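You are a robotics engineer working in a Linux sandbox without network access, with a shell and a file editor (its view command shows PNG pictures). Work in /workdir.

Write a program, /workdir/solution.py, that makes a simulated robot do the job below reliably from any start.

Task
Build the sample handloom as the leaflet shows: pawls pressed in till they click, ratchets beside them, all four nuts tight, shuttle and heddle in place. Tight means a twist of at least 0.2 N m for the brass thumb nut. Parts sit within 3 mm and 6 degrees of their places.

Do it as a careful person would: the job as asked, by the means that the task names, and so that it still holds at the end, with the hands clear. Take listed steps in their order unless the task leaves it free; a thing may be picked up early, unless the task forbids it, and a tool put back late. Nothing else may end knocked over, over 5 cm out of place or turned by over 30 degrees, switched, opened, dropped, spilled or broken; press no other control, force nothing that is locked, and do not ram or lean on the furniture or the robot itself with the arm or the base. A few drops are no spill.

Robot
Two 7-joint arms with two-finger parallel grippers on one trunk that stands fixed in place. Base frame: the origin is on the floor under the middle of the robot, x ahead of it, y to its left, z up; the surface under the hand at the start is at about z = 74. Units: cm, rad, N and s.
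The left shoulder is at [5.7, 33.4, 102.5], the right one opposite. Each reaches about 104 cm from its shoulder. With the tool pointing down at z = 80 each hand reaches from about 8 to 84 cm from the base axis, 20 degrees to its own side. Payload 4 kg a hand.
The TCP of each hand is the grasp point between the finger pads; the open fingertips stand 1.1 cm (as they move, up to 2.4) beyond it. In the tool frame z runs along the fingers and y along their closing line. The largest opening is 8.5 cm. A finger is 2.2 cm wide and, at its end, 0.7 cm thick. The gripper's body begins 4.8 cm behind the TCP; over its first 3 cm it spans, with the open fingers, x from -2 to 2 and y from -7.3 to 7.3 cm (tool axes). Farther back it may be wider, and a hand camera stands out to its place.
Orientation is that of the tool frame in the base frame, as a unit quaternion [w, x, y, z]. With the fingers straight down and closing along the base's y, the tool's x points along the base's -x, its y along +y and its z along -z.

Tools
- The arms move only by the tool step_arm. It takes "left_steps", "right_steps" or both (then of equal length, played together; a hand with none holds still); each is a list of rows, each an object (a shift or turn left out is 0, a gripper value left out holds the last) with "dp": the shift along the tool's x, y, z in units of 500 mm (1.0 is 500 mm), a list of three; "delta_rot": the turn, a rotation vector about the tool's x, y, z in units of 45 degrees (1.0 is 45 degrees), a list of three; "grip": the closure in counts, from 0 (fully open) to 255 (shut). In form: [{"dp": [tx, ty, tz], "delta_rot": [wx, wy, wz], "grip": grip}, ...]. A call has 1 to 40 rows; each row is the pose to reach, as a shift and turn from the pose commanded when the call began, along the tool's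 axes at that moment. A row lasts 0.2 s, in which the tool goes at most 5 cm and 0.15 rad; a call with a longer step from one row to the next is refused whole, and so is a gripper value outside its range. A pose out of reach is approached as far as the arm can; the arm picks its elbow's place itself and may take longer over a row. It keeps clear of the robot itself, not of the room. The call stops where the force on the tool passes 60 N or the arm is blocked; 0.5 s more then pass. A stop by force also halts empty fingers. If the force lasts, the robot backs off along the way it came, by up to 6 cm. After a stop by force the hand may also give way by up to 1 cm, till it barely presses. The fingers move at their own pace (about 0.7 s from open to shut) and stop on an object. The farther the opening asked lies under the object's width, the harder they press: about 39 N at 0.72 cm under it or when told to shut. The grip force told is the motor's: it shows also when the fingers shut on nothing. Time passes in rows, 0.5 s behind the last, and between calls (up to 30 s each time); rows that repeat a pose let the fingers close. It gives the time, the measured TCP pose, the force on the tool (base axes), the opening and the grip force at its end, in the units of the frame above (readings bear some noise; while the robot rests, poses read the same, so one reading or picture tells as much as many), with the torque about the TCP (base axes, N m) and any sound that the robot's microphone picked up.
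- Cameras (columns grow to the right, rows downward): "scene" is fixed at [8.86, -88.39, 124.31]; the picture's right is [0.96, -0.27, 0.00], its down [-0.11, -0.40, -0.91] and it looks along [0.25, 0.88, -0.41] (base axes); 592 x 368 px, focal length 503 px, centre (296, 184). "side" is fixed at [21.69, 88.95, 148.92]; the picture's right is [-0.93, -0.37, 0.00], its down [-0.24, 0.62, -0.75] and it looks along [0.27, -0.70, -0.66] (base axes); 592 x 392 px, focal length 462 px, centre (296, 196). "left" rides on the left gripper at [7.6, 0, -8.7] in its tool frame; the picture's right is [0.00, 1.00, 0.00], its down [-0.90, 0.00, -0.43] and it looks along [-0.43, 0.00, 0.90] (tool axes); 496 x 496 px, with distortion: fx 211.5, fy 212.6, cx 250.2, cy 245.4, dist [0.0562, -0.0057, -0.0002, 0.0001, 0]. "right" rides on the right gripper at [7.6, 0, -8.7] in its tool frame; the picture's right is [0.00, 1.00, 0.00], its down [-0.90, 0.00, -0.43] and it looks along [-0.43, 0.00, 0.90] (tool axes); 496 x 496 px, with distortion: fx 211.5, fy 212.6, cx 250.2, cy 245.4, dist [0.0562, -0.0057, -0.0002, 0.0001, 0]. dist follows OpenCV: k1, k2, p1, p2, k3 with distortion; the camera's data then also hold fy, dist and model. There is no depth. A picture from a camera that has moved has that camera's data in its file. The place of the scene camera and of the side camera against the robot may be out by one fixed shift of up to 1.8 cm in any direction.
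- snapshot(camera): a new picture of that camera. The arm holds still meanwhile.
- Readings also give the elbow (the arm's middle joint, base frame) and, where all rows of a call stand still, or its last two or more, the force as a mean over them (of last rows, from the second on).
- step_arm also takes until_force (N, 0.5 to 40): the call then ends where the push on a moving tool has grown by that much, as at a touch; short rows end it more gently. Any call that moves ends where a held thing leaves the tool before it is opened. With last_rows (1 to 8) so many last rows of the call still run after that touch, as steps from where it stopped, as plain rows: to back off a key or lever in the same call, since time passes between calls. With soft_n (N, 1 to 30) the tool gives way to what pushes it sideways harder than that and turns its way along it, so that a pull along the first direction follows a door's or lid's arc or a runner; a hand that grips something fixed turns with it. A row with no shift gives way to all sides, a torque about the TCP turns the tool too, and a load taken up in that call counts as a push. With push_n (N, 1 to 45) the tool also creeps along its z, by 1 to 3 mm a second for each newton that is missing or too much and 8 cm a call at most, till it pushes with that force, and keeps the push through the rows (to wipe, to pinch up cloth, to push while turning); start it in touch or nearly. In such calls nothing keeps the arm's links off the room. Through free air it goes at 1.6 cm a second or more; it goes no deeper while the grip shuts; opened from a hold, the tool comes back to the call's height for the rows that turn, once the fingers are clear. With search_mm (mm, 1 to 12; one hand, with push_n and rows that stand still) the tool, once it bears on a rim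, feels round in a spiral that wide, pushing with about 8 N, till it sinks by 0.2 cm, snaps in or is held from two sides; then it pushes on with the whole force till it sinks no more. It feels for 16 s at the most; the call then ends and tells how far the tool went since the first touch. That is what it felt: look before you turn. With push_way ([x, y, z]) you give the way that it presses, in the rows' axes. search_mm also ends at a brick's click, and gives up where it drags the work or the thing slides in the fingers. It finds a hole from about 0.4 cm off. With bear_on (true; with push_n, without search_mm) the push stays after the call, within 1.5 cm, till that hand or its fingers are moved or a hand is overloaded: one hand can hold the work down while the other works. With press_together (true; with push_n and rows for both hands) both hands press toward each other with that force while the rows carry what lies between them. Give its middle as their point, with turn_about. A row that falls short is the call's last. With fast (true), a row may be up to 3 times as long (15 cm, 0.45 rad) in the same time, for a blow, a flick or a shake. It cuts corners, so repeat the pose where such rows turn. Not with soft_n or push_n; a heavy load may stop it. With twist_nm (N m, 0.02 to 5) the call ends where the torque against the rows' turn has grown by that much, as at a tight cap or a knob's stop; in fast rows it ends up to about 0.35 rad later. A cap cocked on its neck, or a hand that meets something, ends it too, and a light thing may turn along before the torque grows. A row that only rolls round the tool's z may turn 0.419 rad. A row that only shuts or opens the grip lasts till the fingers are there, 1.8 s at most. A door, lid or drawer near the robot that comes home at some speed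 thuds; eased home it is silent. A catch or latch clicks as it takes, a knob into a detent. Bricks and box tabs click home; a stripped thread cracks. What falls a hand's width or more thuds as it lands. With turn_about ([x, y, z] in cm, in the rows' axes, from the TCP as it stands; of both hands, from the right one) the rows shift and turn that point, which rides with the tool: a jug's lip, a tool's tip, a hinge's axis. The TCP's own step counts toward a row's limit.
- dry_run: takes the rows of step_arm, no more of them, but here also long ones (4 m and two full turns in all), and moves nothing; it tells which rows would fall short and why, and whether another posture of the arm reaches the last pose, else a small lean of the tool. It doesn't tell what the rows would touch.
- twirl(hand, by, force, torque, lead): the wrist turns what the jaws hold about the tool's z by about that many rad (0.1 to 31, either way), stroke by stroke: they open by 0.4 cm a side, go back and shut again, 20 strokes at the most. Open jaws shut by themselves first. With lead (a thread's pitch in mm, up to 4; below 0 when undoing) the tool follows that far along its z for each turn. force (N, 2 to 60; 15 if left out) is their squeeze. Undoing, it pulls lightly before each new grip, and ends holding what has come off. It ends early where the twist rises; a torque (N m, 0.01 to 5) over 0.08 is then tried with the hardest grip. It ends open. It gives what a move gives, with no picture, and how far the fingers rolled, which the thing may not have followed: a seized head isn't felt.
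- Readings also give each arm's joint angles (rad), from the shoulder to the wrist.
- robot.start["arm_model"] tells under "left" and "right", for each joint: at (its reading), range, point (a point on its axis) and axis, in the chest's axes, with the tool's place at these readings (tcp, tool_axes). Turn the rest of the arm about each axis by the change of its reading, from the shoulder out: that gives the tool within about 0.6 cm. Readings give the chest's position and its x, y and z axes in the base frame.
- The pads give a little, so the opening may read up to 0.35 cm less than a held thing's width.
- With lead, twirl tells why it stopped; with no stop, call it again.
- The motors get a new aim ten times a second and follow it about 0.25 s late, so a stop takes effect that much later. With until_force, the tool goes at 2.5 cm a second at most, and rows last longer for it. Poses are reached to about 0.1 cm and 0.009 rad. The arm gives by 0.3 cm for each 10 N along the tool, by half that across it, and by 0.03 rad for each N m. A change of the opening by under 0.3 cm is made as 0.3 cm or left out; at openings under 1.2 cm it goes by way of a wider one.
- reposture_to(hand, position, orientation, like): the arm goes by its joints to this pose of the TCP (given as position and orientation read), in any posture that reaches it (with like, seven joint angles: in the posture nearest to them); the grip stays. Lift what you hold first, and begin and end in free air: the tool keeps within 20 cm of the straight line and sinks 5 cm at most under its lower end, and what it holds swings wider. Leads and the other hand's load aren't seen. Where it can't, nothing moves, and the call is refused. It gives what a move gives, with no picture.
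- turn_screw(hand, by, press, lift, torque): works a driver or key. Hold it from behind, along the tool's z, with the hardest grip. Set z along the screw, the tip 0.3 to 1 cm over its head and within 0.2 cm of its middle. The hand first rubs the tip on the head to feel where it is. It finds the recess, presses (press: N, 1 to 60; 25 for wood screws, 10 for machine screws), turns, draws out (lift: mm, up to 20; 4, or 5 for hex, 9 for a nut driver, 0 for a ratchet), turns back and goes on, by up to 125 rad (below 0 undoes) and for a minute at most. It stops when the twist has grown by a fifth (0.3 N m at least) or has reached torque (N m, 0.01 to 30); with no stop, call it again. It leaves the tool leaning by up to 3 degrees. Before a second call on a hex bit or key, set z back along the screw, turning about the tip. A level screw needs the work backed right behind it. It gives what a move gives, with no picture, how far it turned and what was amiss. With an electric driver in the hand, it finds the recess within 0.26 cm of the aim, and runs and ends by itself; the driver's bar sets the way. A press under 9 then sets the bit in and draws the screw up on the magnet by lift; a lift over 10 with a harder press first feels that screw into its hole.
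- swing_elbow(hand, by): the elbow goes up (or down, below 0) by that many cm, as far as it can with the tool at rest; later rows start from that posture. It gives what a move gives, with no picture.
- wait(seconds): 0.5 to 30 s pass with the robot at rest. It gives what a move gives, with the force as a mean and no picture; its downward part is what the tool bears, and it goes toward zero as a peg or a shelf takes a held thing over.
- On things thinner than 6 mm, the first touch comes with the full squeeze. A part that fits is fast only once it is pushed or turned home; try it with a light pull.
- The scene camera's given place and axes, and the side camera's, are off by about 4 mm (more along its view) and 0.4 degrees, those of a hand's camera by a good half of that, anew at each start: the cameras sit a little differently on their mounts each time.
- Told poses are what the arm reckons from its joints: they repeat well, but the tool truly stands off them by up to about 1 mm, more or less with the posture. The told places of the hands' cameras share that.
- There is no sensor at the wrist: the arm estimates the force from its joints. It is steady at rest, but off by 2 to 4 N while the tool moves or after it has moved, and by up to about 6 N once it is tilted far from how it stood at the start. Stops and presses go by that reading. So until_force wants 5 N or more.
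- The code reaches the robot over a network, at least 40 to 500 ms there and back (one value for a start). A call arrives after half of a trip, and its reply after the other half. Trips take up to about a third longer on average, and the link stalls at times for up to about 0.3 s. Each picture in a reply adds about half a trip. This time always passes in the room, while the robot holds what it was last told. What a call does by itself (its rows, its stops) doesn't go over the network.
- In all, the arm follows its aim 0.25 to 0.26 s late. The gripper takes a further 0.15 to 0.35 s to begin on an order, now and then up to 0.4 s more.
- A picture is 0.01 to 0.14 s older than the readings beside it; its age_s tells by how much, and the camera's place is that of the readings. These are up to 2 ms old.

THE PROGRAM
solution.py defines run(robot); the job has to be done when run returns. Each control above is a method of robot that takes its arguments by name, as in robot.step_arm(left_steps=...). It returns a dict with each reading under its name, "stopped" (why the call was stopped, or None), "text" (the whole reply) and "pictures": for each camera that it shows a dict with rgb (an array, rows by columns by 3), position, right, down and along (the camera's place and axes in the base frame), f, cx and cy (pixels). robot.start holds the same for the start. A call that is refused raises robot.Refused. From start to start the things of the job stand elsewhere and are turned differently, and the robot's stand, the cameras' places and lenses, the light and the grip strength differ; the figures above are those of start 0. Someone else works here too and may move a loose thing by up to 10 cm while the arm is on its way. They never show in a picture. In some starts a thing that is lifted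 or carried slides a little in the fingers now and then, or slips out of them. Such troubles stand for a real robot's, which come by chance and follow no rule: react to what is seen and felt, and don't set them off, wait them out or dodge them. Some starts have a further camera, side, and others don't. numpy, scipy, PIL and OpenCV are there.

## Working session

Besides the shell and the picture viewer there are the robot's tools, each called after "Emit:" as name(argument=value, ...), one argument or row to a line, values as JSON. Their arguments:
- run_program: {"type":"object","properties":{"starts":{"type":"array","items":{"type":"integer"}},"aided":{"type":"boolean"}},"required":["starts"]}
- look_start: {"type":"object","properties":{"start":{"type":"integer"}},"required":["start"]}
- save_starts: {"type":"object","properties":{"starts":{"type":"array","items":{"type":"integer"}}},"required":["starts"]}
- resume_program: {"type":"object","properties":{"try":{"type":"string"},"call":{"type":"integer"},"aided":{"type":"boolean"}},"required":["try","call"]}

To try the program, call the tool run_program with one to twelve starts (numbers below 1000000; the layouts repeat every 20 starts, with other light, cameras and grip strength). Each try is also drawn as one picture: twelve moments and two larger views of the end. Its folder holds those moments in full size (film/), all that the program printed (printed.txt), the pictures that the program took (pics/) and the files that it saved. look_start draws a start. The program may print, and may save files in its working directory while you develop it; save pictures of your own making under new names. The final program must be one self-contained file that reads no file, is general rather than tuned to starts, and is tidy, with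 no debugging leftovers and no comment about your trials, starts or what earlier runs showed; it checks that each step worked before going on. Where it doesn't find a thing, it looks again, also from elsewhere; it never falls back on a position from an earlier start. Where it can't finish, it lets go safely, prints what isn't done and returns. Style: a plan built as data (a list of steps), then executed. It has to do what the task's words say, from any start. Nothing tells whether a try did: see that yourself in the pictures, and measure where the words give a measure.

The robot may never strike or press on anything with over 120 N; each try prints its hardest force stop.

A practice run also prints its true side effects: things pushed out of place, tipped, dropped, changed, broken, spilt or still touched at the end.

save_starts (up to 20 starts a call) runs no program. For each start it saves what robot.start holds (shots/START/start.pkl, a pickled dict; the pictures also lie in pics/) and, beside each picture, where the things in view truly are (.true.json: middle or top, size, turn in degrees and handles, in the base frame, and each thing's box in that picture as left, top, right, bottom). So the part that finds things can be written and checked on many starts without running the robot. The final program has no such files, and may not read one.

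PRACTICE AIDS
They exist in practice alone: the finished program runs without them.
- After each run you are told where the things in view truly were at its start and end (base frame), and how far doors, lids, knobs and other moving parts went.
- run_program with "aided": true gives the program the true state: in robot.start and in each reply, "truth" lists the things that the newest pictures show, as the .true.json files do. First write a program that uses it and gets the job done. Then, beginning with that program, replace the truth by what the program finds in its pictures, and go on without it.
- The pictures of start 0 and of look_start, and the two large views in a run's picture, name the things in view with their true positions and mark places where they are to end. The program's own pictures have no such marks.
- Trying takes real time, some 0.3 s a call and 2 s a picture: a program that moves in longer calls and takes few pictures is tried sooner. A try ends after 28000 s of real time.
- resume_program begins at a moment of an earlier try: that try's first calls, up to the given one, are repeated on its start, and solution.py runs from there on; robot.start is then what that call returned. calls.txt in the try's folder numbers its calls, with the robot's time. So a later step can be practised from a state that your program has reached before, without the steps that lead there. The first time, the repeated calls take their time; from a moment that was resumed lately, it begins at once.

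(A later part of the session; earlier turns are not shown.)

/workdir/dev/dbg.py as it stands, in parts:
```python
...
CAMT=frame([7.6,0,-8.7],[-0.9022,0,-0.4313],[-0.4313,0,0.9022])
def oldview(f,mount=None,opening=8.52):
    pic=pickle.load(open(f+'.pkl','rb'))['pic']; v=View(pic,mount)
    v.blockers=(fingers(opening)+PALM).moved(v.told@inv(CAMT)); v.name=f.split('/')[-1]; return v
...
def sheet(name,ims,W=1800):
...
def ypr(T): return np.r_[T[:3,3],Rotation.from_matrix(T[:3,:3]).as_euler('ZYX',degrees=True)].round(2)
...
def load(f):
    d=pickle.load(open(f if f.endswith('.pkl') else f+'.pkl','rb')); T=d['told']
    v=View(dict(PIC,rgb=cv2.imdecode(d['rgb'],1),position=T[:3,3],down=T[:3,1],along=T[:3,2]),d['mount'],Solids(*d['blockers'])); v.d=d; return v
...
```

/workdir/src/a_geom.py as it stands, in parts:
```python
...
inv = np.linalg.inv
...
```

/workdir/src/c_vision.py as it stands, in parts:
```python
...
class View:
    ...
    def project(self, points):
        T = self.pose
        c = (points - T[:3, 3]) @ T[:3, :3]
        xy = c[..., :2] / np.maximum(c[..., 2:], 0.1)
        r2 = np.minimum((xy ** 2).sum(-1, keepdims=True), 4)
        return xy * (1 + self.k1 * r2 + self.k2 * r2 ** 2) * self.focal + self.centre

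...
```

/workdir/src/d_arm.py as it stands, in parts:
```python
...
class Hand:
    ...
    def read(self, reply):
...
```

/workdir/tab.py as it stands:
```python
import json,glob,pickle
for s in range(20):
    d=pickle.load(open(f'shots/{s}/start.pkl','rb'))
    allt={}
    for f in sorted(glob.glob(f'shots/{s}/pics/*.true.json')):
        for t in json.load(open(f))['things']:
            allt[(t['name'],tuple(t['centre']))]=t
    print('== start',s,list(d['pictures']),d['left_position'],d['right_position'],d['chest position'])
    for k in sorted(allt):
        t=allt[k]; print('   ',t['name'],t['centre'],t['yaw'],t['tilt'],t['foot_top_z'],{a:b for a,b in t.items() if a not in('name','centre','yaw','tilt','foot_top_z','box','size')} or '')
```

View /workdir/v/leaflet.png

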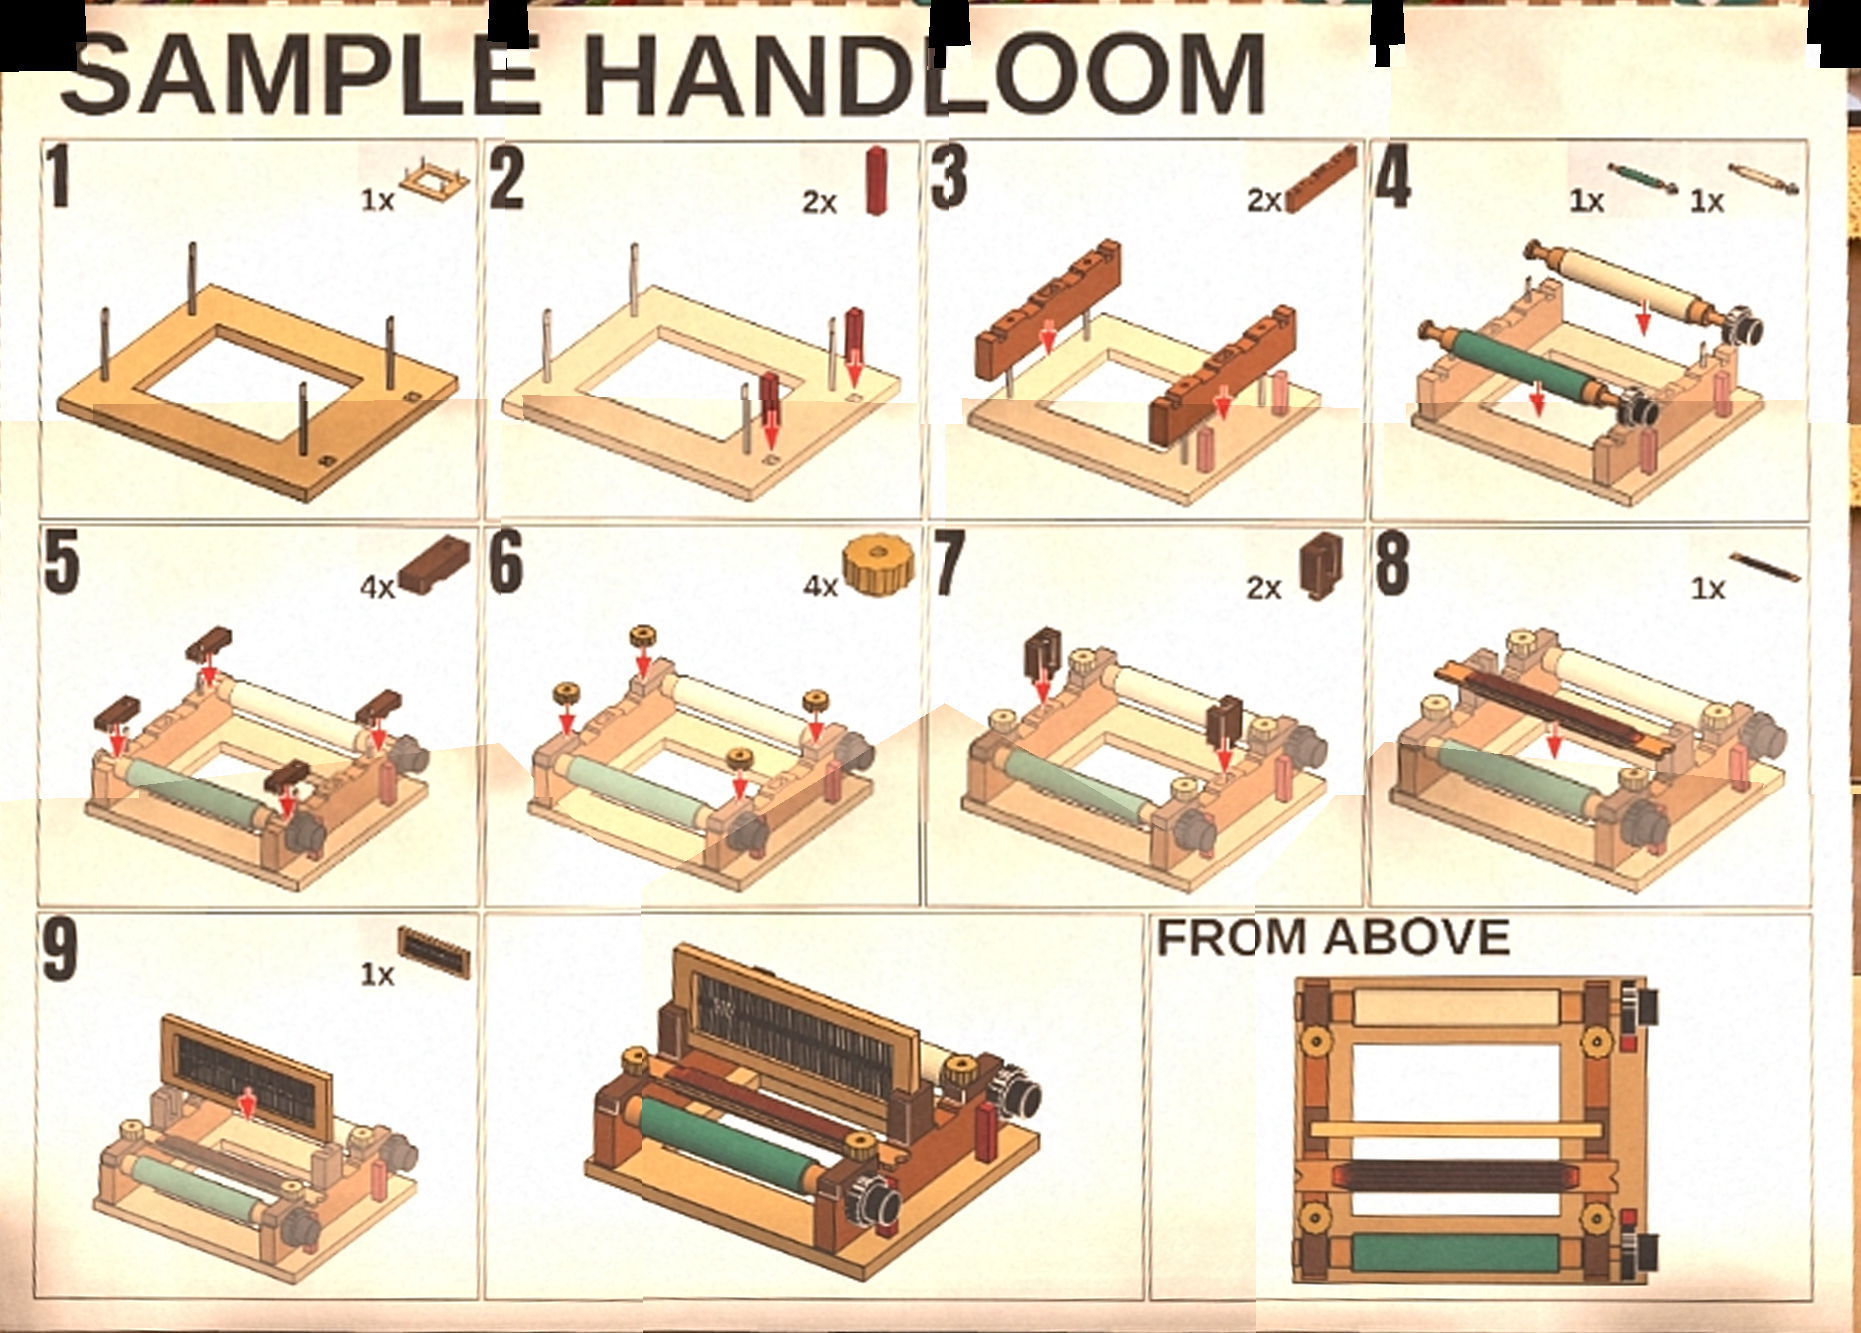

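View /workdir/runs/008_start7/film.png

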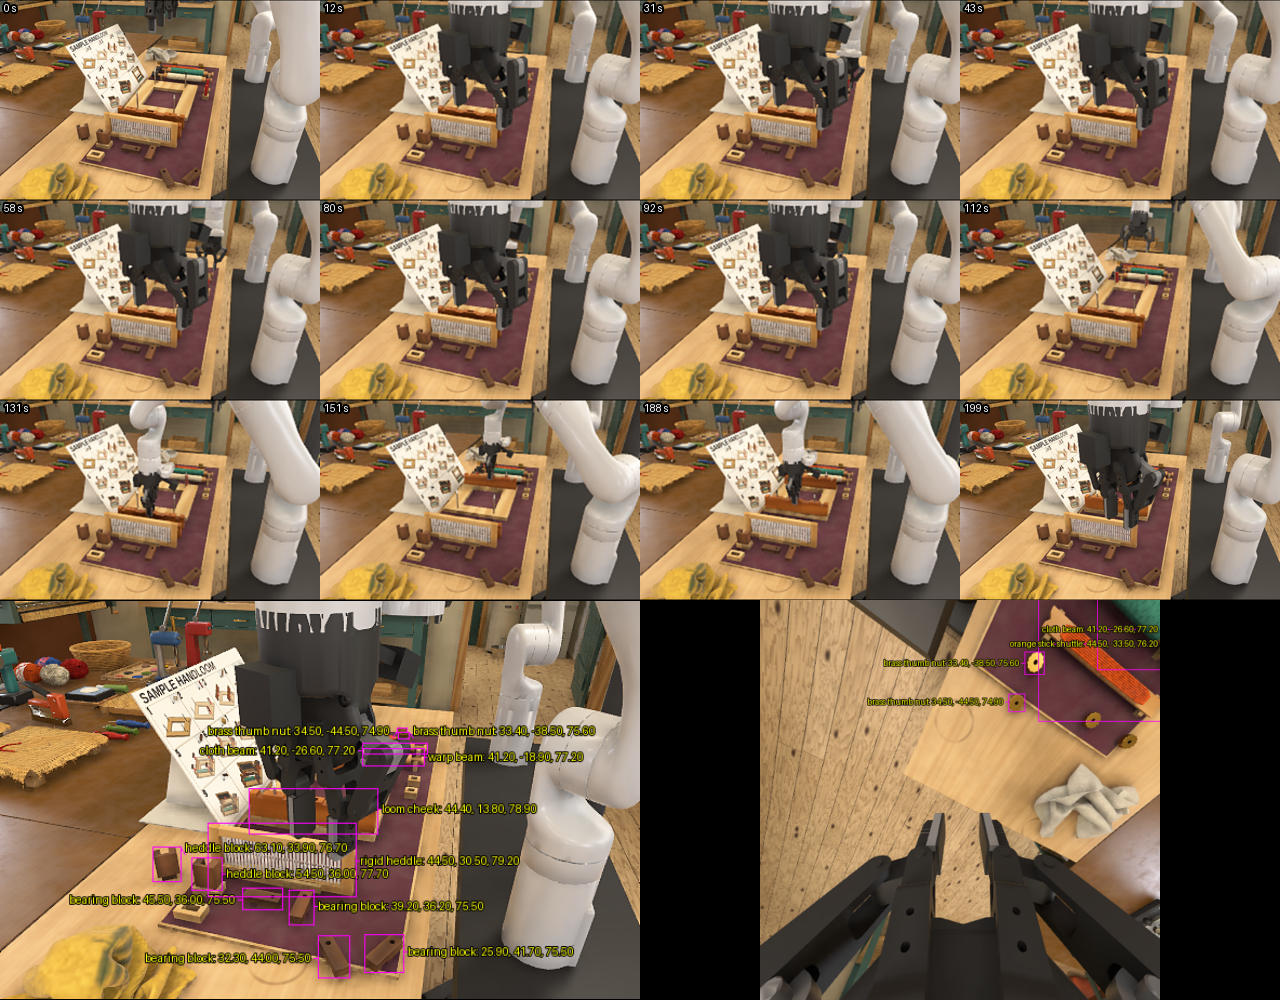

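```bash
cd /workdir && python3 tab.py | grep -E "==|block|post|nut|heddle_b" | cut -c1-150 | head -200; ls runs runs/008_start7 runs/005_start7 | head -100
```

```text
== start 0 ['scene', 'right', 'left', 'side'] [48.59, 31.48, 99.85] [50.76, -19.42, 102.59] [0.0, -0.02, 102.47]
    bearing block [25.9, 34.3, 75.5] 76.0 0 [74.8, 76.2] 
    bearing block [28.3, 39.8, 75.5] 81.0 0 [74.8, 76.2] 
    bearing block [28.5, 46.1, 75.5] -89.0 0 [74.8, 76.2] 
    bearing block [45.5, 41.0, 75.5] -90.0 0 [74.8, 76.2] 
    brass thumb nut [32.3, -34.1, 75.6] 168.0 0 [74.8, 76.4] 
    brass thumb nut [40.9, -37.4, 75.6] -172.0 0 [74.8, 76.4] 
    heddle block [29.3, 27.7, 77.5] -28.0 0 [74.8, 80.2] 
    heddle block [64.8, 47.9, 75.0] 69.0 90 [74.0, 76.0] 
== start 1 ['scene', 'right', 'left', 'side'] [43.7, 14.23, 109.34] [47.74, -25.93, 102.23] [-0.0, 0.0, 102.48]
    bearing block [26.1, 30.2, 75.5] -128.0 0 [74.8, 76.2] 
    bearing block [27.3, 20.8, 75.5] 104.0 0 [74.8, 76.2] 
    bearing block [32.3, 36.6, 75.5] -19.0 0 [74.8, 76.2] 
    bearing block [45.4, 29.9, 75.5] 80.0 0 [74.8, 76.2] 
    brass thumb nut [32.5, -49.3, 75.1] -15.0 46 [73.3, 77.0] 
    brass thumb nut [39.0, -48.3, 75.6] -118.0 0 [74.8, 76.4] 
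    heddle block [54.7, 33.7, 77.7] -143.0 0 [75.0, 80.4] 
    heddle block [61.1, 30.8, 76.7] -169.0 0 [74.0, 79.4] 
== start 2 ['scene', 'right', 'left', 'side'] [46.9, 27.44, 109.67] [50.09, -21.08, 105.23] [-0.0, 0.0, 102.48]
    bearing block [47.6, 44.2, 75.5] 118.0 0 [74.8, 76.2] 
    bearing block [50.1, 50.4, 75.3] 63.0 17 [74.0, 76.5] 
    bearing block [54.7, 41.1, 75.5] -148.0 0 [74.8, 76.2] 
    bearing block [65.5, 46.5, 75.5] -90.0 0 [74.8, 76.2] 
    brass thumb nut [50.5, -36.1, 75.6] 164.0 0 [74.8, 76.4] 
    brass thumb nut [55.0, -40.2, 74.8] 169.0 0 [74.0, 75.6] 
    heddle block [74.2, 43.5, 77.7] -122.0 1 [74.9, 80.4] 
    heddle block [84.0, 40.3, 76.7] 43.0 0 [74.0, 79.4] 
== start 3 ['scene', 'right', 'left', 'side'] [44.11, 13.19, 106.07] [48.38, -24.9, 104.43] [0.01, -0.0, 102.49]
    bearing block [32.5, 40.9, 75.5] -83.0 0 [74.8, 76.2] 
    bearing block [36.1, 34.5, 75.5] -114.0 0 [74.8, 76.2] 
    bearing block [40.7, 41.8, 75.5] 123.0 0 [74.8, 76.2] 
    bearing block [49.2, 41.1, 75.5] 9.0 0 [74.8, 76.2] 
    brass thumb nut [37.0, -44.6, 74.9] -71.0 10 [73.8, 76.0] 
    brass thumb nut [49.2, -44.9, 75.3] 4.0 90 [73.5, 77.1] 
    heddle block [57.7, 38.8, 77.6] -126.0 7 [74.7, 80.4] 
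    heddle block [65.6, 43.4, 76.7] -19.0 0 [74.0, 79.4] 
== start 4 ['scene', 'right', 'left', 'side'] [44.13, 12.97, 106.55] [47.64, -26.2, 106.97] [-0.01, -0.01, 102.49]
    bearing block [25.3, 30.7, 75.5] 177.0 0 [74.8, 76.2] 
    bearing block [28.2, 40.4, 75.3] -144.0 13 [74.0, 76.6] 
    bearing block [36.3, 28.5, 75.5] -92.0 0 [74.8, 76.2] 
    bearing block [45.5, 31.0, 75.5] -90.0 0 [74.8, 76.2] 
    brass thumb nut [30.3, -46.0, 75.6] 26.0 0 [74.8, 76.4] 
    brass thumb nut [36.0, -50.0, 75.3] -171.0 90 [73.5, 77.1] 
    heddle block [34.7, 32.6, 77.5] -75.0 0 [74.8, 80.2] 
    heddle block [61.8, 26.6, 76.7] 36.0 0 [74.0, 79.4] 
== start 5 ['scene', 'right', 'left', 'side'] [51.98, 15.84, 102.51] [51.63, -16.98, 103.78] [-0.0, 0.01, 102.48]
    bearing block [48.4, 37.1, 75.5] -99.0 0 [74.8, 76.2] 
    bearing block [56.0, 36.0, 75.5] 90.0 0 [74.8, 76.2] 
    bearing block [57.7, 43.2, 75.5] 132.0 0 [74.8, 76.2] 
    bearing block [65.5, 41.5, 75.5] -90.0 0 [74.8, 76.2] 
    brass thumb nut [51.4, -44.4, 75.1] -161.0 44 [73.3, 76.9] 
    brass thumb nut [57.0, -38.2, 75.6] 58.0 0 [74.8, 76.4] 
    heddle block [81.6, 32.3, 76.7] 26.0 0 [74.0, 79.4] 
    heddle block [84.4, 40.5, 75.0] 63.0 90 [74.0, 76.0] 
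== start 6 ['scene', 'right', 'left', 'side'] [48.74, 24.01, 102.94] [49.03, -23.52, 103.54] [-0.02, -0.01, 102.48]
    bearing block [30.9, 30.5, 75.5] 33.0 0 [74.8, 76.2] 
    bearing block [33.6, 45.0, 75.3] -73.0 25 [73.9, 76.7] 
    bearing block [41.3, 35.5, 75.5] -153.0 0 [74.8, 76.2] 
    bearing block [52.7, 37.2, 75.5] -60.0 0 [74.8, 76.2] 
    brass thumb nut [41.8, -45.2, 74.8] -5.0 0 [74.0, 75.6] 
    brass thumb nut [48.3, -38.0, 75.6] 118.0 0 [74.8, 76.4] 
    heddle block [32.2, 23.7, 77.5] 15.0 0 [74.8, 80.2] 
    heddle block [67.8, 25.7, 76.7] 136.0 0 [74.0, 79.4] 
== start 7 ['scene', 'right', 'left', 'side'] [42.69, 17.04, 108.75] [48.04, -25.52, 104.64] [0.02, -0.01, 102.48]
    bearing block [25.9, 41.7, 75.5] -28.0 0 [74.8, 76.2] 
    bearing block [32.3, 44.0, 75.5] 38.0 0 [74.8, 76.2] 
    bearing block [39.2, 36.2, 75.5] 1.0 0 [74.8, 76.2] 
    bearing block [45.5, 36.0, 75.5] -90.0 0 [74.8, 76.2] 
    brass thumb nut [33.4, -38.5, 75.6] -180.0 0 [74.8, 76.4] 
    brass thumb nut [34.5, -44.5, 74.9] 76.0 10 [73.8, 76.0] 
    heddle block [54.5, 36.0, 77.7] 90.0 0 [75.0, 80.4] 
    heddle block [63.1, 33.9, 76.7] 128.0 0 [74.0, 79.4] 
== start 8 ['scene', 'right', 'left', 'side'] [52.02, 15.63, 99.46] [47.74, -25.95, 106.13] [0.01, -0.01, 102.48]
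    bearing block [52.9, 30.5, 75.5] -76.0 0 [74.8, 76.2] 
    bearing block [53.5, 37.7, 75.5] -95.0 0 [74.8, 76.2] 
    bearing block [63.4, 32.2, 75.5] 104.0 0 [74.8, 76.2] 
    bearing block [65.5, 36.5, 75.5] -90.0 0 [74.8, 76.2] 
    brass thumb nut [54.5, -43.5, 75.6] 163.0 0 [74.8, 76.4] 
    brass thumb nut [59.8, -47.7, 75.6] 165.0 0 [74.8, 76.4] 
    heddle block [74.5, 31.0, 77.7] 90.0 0 [75.0, 80.4] 
    heddle block [83.2, 27.9, 76.7] 37.0 0 [74.0, 79.4] 
== start 9 ['scene', 'right', 'left', 'side'] [51.13, 18.29, 102.56] [48.98, -23.5, 103.27] [-0.01, 0.01, 102.47]
    bearing block [31.0, 36.2, 75.5] 19.0 0 [74.8, 76.2] 
    bearing block [33.1, 28.2, 75.5] 82.0 0 [74.8, 76.2] 
    bearing block [50.2, 40.3, 75.5] 69.0 0 [74.8, 76.2] 
    bearing block [50.5, 46.5, 75.5] -90.0 0 [74.8, 76.2] 
    brass thumb nut [34.5, -33.2, 75.6] 14.0 0 [74.8, 76.4] 
    brass thumb nut [40.5, -36.5, 75.6] -45.0 0 [74.8, 76.4] 
    heddle block [59.5, 41.0, 77.7] 90.0 0 [75.0, 80.4] 
    heddle block [65.5, 40.1, 76.7] -165.0 0 [74.0, 79.4] 
== start 10 ['scene', 'right', 'left', 'side'] [51.63, 16.98, 101.46] [43.61, -14.88, 109.45] [0.01, 0.0, 102.46]
    bearing block [45.8, 34.1, 75.5] -69.0 0 [74.8, 76.2] 
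    bearing block [55.7, 39.0, 75.5] -171.0 0 [74.8, 76.2] 
    bearing block [65.5, 41.5, 75.5] -90.0 0 [74.8, 76.2] 
    bearing block [66.2, 38.0, 75.5] 92.0 0 [74.8, 76.2] 
    brass thumb nut [53.7, -45.4, 74.8] 59.0 0 [74.0, 75.6] 
    brass thumb nut [64.0, -44.2, 75.2] 17.0 53 [73.3, 77.1] 
    heddle block [70.0, 33.6, 77.5] -91.0 0 [74.8, 80.2] 
    heddle block [80.9, 41.0, 76.7] -75.0 0 [74.0, 79.4] 
== start 11 ['scene', 'right', 'left', 'side'] [52.99, 11.98, 100.33] [48.01, -25.4, 104.06] [-0.01, 0.0, 102.48]
    bearing block [23.8, 18.2, 75.5] 55.0 0 [74.8, 76.2] 
    bearing block [34.4, 34.2, 75.5] 140.0 0 [74.8, 76.2] 
    bearing block [41.2, 39.2, 75.5] -147.0 0 [74.8, 76.2] 
    bearing block [47.6, 30.4, 75.5] 90.0 0 [74.8, 76.2] 
    brass thumb nut [37.0, -45.0, 75.6] -90.0 0 [74.8, 76.4] 
    brass thumb nut [43.0, -45.0, 75.6] -90.0 0 [74.8, 76.4] 
    heddle block [49.7, 38.1, 77.5] -51.0 0 [74.8, 80.2] 
    heddle block [54.5, 31.0, 77.7] 90.0 0 [75.0, 80.4] 
== start 12 ['scene', 'right', 'left', 'side'] [48.68, 24.14, 102.28] [50.55, -19.91, 99.65] [-0.01, 0.01, 102.48]
    bearing block [41.4, 25.8, 75.5] -88.0 0 [74.8, 76.2] 
    bearing block [42.7, 31.2, 75.5] -66.0 0 [74.8, 76.2] 
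    bearing block [43.1, 37.9, 75.5] -110.0 0 [74.8, 76.2] 
    bearing block [46.1, 44.8, 75.4] -26.0 15 [74.0, 76.9] 
    brass thumb nut [48.6, -41.2, 75.6] -145.0 0 [74.8, 76.4] 
    brass thumb nut [58.7, -41.7, 75.6] -157.0 0 [74.8, 76.4] 
    heddle block [69.5, 36.0, 77.7] 90.0 0 [75.0, 80.4] 
    heddle block [78.7, 44.0, 75.0] -97.0 90 [74.0, 76.0] 
== start 13 ['scene', 'right', 'left', 'side'] [50.54, 20.0, 99.93] [51.11, -18.4, 104.59] [-0.01, 0.0, 102.48]
    bearing block [30.8, 33.4, 75.5] -141.0 0 [74.8, 76.2] 
    bearing block [39.1, 41.7, 75.5] 116.0 0 [74.8, 76.2] 
    bearing block [40.0, 48.5, 75.5] -93.0 0 [74.8, 76.2] 
    bearing block [51.0, 40.3, 75.5] 132.0 0 [74.8, 76.2] 
    brass thumb nut [35.6, -39.5, 74.9] -10.0 10 [73.9, 76.0] 
    brass thumb nut [47.1, -39.9, 74.8] -93.0 0 [74.0, 75.6] 
    heddle block [32.9, 44.2, 77.5] -42.0 0 [74.8, 80.2] 
    heddle block [67.5, 48.2, 76.7] -55.0 0 [74.0, 79.4] 
== start 14 ['scene', 'right', 'left', 'side'] [42.55, 17.41, 108.57] [42.83, -16.73, 109.51] [-0.0, 0.01, 102.48]
    bearing block [28.8, 17.6, 75.5] 83.0 0 [74.8, 76.2] 
    bearing block [30.9, 29.7, 75.5] -34.0 0 [74.8, 76.2] 
    bearing block [31.9, 37.1, 75.5] 36.0 0 [74.8, 76.2] 
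    bearing block [52.8, 35.2, 75.5] -136.0 0 [74.8, 76.2] 
    brass thumb nut [41.8, -42.3, 75.6] 0.0 0 [74.8, 76.4] 
    brass thumb nut [48.1, -38.6, 75.6] -17.0 0 [74.8, 76.4] 
    heddle block [42.4, 35.4, 77.5] -115.0 0 [74.8, 80.2] 
    heddle block [67.9, 37.7, 76.7] 124.0 0 [74.0, 79.4] 
== start 15 ['scene', 'right', 'left', 'side'] [48.82, 23.85, 105.68] [43.65, -14.53, 106.22] [-0.0, 0.0, 102.48]
    bearing block [45.9, 31.6, 75.5] 45.0 0 [74.8, 76.2] 
    bearing block [49.8, 41.8, 75.5] -169.0 0 [74.8, 76.2] 
    bearing block [56.8, 54.1, 75.5] -139.0 0 [74.8, 76.2] 
    bearing block [65.5, 46.0, 75.5] -90.0 0 [74.8, 76.2] 
    brass thumb nut [54.3, -30.8, 75.6] -176.0 0 [74.8, 76.4] 
    brass thumb nut [58.9, -35.1, 74.8] 155.0 0 [74.0, 75.6] 
    heddle block [59.3, 44.6, 77.5] -40.0 0 [74.8, 80.2] 
    heddle block [79.8, 51.5, 76.7] 165.0 0 [74.0, 79.4] 
== start 16 ['scene', 'right', 'left', 'side'] [45.59, 6.05, 101.44] [46.52, -28.19, 103.17] [-0.02, -0.01, 102.46]
    bearing block [46.2, 21.6, 75.5] -76.0 0 [74.8, 76.2] 
    bearing block [47.2, 12.2, 75.5] 73.0 0 [74.8, 76.2] 
    bearing block [52.5, 30.8, 75.5] 79.0 0 [74.8, 76.2] 
    bearing block [64.8, 32.4, 75.5] -150.0 0 [74.8, 76.2] 
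    brass thumb nut [50.0, -50.1, 75.6] 26.0 0 [74.8, 76.4] 
    brass thumb nut [56.5, -54.5, 75.1] -75.0 43 [73.3, 76.9] 
    heddle block [73.8, 23.4, 77.5] 88.0 0 [74.8, 80.2] 
    heddle block [84.5, 28.6, 76.7] -145.0 0 [74.0, 79.4] 
== start 17 ['scene', 'right', 'left', 'side'] [51.62, 16.84, 103.05] [54.43, -29.06, 98.88] [0.01, 0.01, 102.48]
    bearing block [44.0, 40.3, 75.5] 5.0 0 [74.8, 76.2] 
    bearing block [49.5, 44.5, 75.5] 88.0 0 [74.8, 76.2] 
    bearing block [58.5, 41.1, 75.5] -66.0 0 [74.8, 76.2] 
    bearing block [58.8, 35.7, 75.5] 109.0 0 [74.8, 76.2] 
    brass thumb nut [52.3, -44.3, 75.2] -4.0 44 [73.6, 76.8] 
    brass thumb nut [59.8, -45.5, 75.3] 8.0 90 [73.5, 77.1] 
    heddle block [69.5, 36.0, 77.7] 90.0 0 [75.0, 80.4] 
    heddle block [76.0, 35.7, 76.7] -77.0 0 [74.0, 79.4] 
== start 18 ['scene', 'right', 'left', 'side'] [51.03, 18.66, 99.77] [49.53, -22.34, 100.06] [0.0, -0.0, 102.48]
    bearing block [39.9, 18.1, 75.5] -68.0 0 [74.8, 76.2] 
    bearing block [40.7, 24.5, 75.5] 130.0 0 [74.8, 76.2] 
    bearing block [48.5, 30.9, 75.5] 110.0 0 [74.8, 76.2] 
    bearing block [60.5, 31.0, 75.5] -90.0 0 [74.8, 76.2] 
    brass thumb nut [46.5, -43.2, 75.6] 122.0 0 [74.8, 76.4] 
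    brass thumb nut [51.8, -43.2, 75.6] 178.0 0 [74.8, 76.4] 
    heddle block [69.5, 31.0, 77.7] 90.0 0 [75.0, 80.4] 
    heddle block [79.7, 35.0, 75.0] 116.0 90 [74.0, 76.0] 
== start 19 ['scene', 'right', 'left', 'side'] [53.42, 9.86, 100.41] [45.11, -30.34, 108.05] [0.0, -0.0, 102.48]
    bearing block [27.0, 13.1, 75.5] -59.0 0 [74.8, 76.2] 
    bearing block [30.8, 31.4, 75.5] 120.0 0 [74.8, 76.2] 
    bearing block [39.1, 40.9, 75.1] -103.0 37 [73.9, 76.3] 
    bearing block [39.7, 31.4, 75.5] 179.0 0 [74.8, 76.2] 
    brass thumb nut [32.0, -49.4, 74.9] 26.0 11 [73.8, 76.1] 
    brass thumb nut [43.3, -48.3, 75.6] 177.0 0 [74.8, 76.4] 
    heddle block [60.7, 37.6, 75.2] -143.0 94 [74.0, 76.4] 
    heddle block [63.9, 35.0, 76.7] 114.0 0 [74.0, 79.4] 
runs:
002_start1
003_start0
004_start0
005_start7
006_start7
007_start7
008_start7

runs/005_start7:
calls.txt
film
film.png
l00.pkl
l00.png
l01.pkl
l01.png
l02.pkl
l02.png
l03.pkl
l03.png
l04.pkl
l04.png
l05.pkl
l05.png
l06.pkl
l06.png
l07.pkl
l07.png
l08.pkl
l08.png
l09.pkl
l09.png
l10.pkl
l10.png
l11.pkl
l11.png
l12.pkl
l12.png
l13.pkl
l13.png
l14.pkl
l14.png
l15.pkl
l15.png
l16.pkl
l16.png
l17.pkl
l17.png
l18.pkl
l18.png
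l19.pkl
l19.png
l20.pkl
l20.png
l21.pkl
l21.png
l22.pkl
l22.png
l23.pkl
l23.png
l24.pkl
l24.png
l25.pkl
l25.png
pics
printed.txt
r26.pkl
r26.png
r27.pkl
r27.png
r28.pkl
r28.png
r29.pkl
r29.png
r30.pkl
r30.png
r31.pkl
r31.png
r32.pkl
r32.png
r33.pkl
r33.png
r34.pkl
r34.png
r35.pkl
r35.png
r36.pkl
r36.png
r37.pkl
r37.png
r38.pkl
r38.png
r39.pkl
r39.png
r40.pkl
r40.png
r41.pkl
r41.png
r42.pkl
```

```bash
cd /workdir && cat dev/ortho.py dev/mont.py; cat > /tmp/o.py <<'E'
exec(open('/workdir/dev/dbg.py').read())
import glob
M=pickle.load(open('/workdir/dev/m7.pkl','rb'));print(type(M), M.keys() if isinstance(M,dict) else len(M))
for f in sorted(glob.glob('/workdir/runs/005_start7/[lr]*.pkl')):
    v=oldview(f[:-4]);print(v.name,ypr(v.told@inv(CAMT)))
E
python3 /tmp/o.py
```

```text
import sys; sys.path.insert(0,'dev')
from lib0 import *
def ortho(pic,o,u,v,nu,nv,S=40,grid=1):
    # image right = u, image up = v, centred on o
    a=(np.arange(int(nu*S))+0.5)/S-nu/2;b=nv/2-(np.arange(int(nv*S))+0.5)/S
    A,B=np.meshgrid(a,b);W=np.array(o,float)+A[...,None]*np.array(u,float)+B[...,None]*np.array(v,float)
    uv=proj(pic,W.reshape(-1,3)).reshape(*A.shape,2).astype(np.float32)
    im=cv2.remap(pic['rgb'],uv[...,0],uv[...,1],cv2.INTER_CUBIC)[...,::-1].copy()
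    for k in range(-int(nu/2),int(nu/2)+1):
        x=int((k+nu/2)*S); cv2.line(im,(x,0),(x,8),(0,255,255),1);cv2.putText(im,str(k),(x-6,20),0,0.35,(0,255,255),1)
        for j in range(-int(nv/2),int(nv/2)+1): im[min(int((nv/2-j)*S),len(im)-1),max(x-1,0):x+2]=(0,255,0)
    for j in range(-int(nv/2),int(nv/2)+1): cv2.putText(im,str(j),(2,int((nv/2-j)*S)+4),0,0.35,(0,255,255),1)
    return im
import cv2,sys,numpy as np
# mont.py out scale cols files...
out=sys.argv[1];sc=float(sys.argv[2]);cols=int(sys.argv[3]);ims=[]
for f in sys.argv[4:]:
    rot=f.endswith('@'); f=f.rstrip('@')
    im=cv2.imread(f)
    if rot: im=cv2.rotate(im,cv2.ROTATE_180)
    im=cv2.resize(im,None,fx=sc,fy=sc,interpolation=cv2.INTER_CUBIC if sc>1 else cv2.INTER_AREA)
    cv2.putText(im,f.split('/')[-1][:-4],(3,14),0,0.5,(0,255,255),1); ims.append(im)
h=max(i.shape[0] for i in ims);w=max(i.shape[1] for i in ims)
ims=[cv2.copyMakeBorder(i,0,h-i.shape[0],0,w-i.shape[1],0) for i in ims]
while len(ims)%cols: ims.append(np.zeros_like(ims[0]))
cv2.imwrite(out,np.vstack([np.hstack(ims[i:i+cols]) for i in range(0,len(ims),cols)]))
<class 'dict'> dict_keys(['l', 'r'])
l00 [  36.47   -0.87   92.74  179.97   -0.05 -179.97]
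l01 [ 42.39  -0.93  93.14 179.93 -19.94 179.95]
l02 [  37.73   -4.08   92.58 -135.08   -0.14  179.99]
l03 [  40.89   -5.34   92.65  -90.12    0.01 -179.76]
l04 [ 37.74   2.23  92.66 134.83  -0.09 179.75]
l05 [  40.86    3.5    92.67   89.91    0.14 -179.94]
l06 [  40.9    10.12   89.18   89.93   24.98 -179.78]
l07 [  29.82   -0.87   89.17 -179.94   24.89 -179.8 ]
l08 [  35.62   10.15   88.14 -179.82    0.09 -179.9 ]
l09 [  35.62  -11.89   88.08 -179.79    0.1  -179.94]
l10 [  45.69   10.1    88.18 -179.79    0.12 -179.94]
l11 [  45.7   -11.8    88.18 -179.78    0.1  -179.93]
l12 [  44.38   14.47   86.7   -90.04   24.87 -179.9 ]
l13 [ 37.98  16.    86.54 -90.22  20.09 179.77]
l14 [  49.93   19.1    87.48  -90.26   -0.01 -179.93]
l15 [  46.7    22.07   88.29 -179.95  -20.09 -179.95]
l16 [ 44.38  24.33  88.29 -90.03 -20.1  179.98]
l17 [  42.98   34.25   90.83  122.78   31.11 -165.66]
l18 [  43.02   33.29   88.23  123.3    31.14 -165.62]
l19 [  44.41   29.85   91.36 -154.25  -12.19 -178.2 ]
l20 [  50.38   32.97   86.75  133.27   15.99 -165.02]
l21 [  49.63   31.71   87.05  175.24    7.56 -172.15]
l22 [  53.02   33.6    86.86 -117.63  -32.28  170.87]
l23 [  19.07   15.67   93.11 -141.35  -14.34  176.83]
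l24 [  18.46   17.1    99.88  137.37   30.47 -163.39]
l25 [  20.91   21.42   99.4   173.93   27.66 -170.1 ]
r26 [  36.54   -1.05   92.6   179.92   -0.08 -179.9 ]
r27 [  42.54   -1.04   93.04  179.97  -19.98 -179.95]
r28 [  37.93   -4.22   92.59 -134.92   -0.21 -179.94]
r29 [ 41.07  -5.53  92.55 -90.03  -0.04 179.86]
r30 [  37.88    2.09   92.58  135.03   -0.14 -179.93]
r31 [  41.08    3.38   92.57   90.06    0.05 -179.85]
r32 [  41.09  -12.09   89.13  -89.79   24.92 -179.86]
r33 [  30.02   -1.12   89.08 -179.92   25.04  179.96]
r34 [ 41.1  -21.2   90.12 -90.11 -20.08 179.94]
r35 [  40.92  -26.58   89.6   -90.25  -15.99 -179.81]
r36 [  33.45  -24.05   81.34  167.64  -16.01 -142.13]
r37 [  53.57  -24.28   81.56  167.49  -15.68 -142.22]
r38 [  44.05  -34.09   90.55 -105.57   -7.32 -176.45]
r39 [  33.13    1.98   79.54 -175.74   29.54 -139.36]
r40 [  30.07   -7.81   84.31  178.77  -20.32 -177.14]
r41 [  34.87  -38.9    81.56  179.83   -0.54 -177.35]
r42 [  32.75  -39.81   84.76 -119.77   32.31 -178.68]
r43 [  43.13  -41.92   89.74  179.51   -0.51 -176.97]
r44 [  47.65  -34.16   88.21 -119.87   14.73  176.53]
```

```bash
cd /workdir && cat >> dev/dbg.py <<'E'
def ortho(view,o,u,v,nu,nv,S=40,g=1):
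    a=(np.arange(int(nu*S))+0.5)/S-nu/2;b=nv/2-(np.arange(int(nv*S))+0.5)/S
    A,B=np.meshgrid(a,b);W=np.array(o,float)+A[...,None]*np.array(u,float)+B[...,None]*np.array(v,float)
    uv=view.project(W).astype(np.float32)
    im=cv2.remap(view.rgb,uv[...,0],uv[...,1],cv2.INTER_CUBIC)[...,::-1].copy()
    ks=[k for k in range(-int(nu/2),int(nu/2)+1) if k%g==0];js=[k for k in range(-int(nv/2),int(nv/2)+1) if k%g==0]
    for k in ks:
        x=int((k+nu/2)*S); cv2.putText(im,str(k),(x-6,12),0,0.35,(0,255,255),1)
        for j in js: y=int((nv/2-j)*S); im[max(y-1,0):y+1,max(x-1,0):x+1]=(0,255,0)
    for j in js: cv2.putText(im,str(j),(2,int((nv/2-j)*S)+4),0,0.35,(0,255,255),1)
    return im
E
cat > /tmp/o.py <<'E'
exec(open('/workdir/dev/dbg.py').read())
M=pickle.load(open('/workdir/dev/m7.pkl','rb'))
def V(n): return oldview('/workdir/runs/005_start7/'+n,M[n[0]])
ims=[ortho(V('r35'),(44.5,-26,77.2),X,Y,40,22,S=40), ortho(V('r38'),(44.5,-33.5,76.2),X,Y,40,8,S=40)]
sheet('o1',ims,1600)
E
python3 /tmp/o.py
```

```text
(no output)
```

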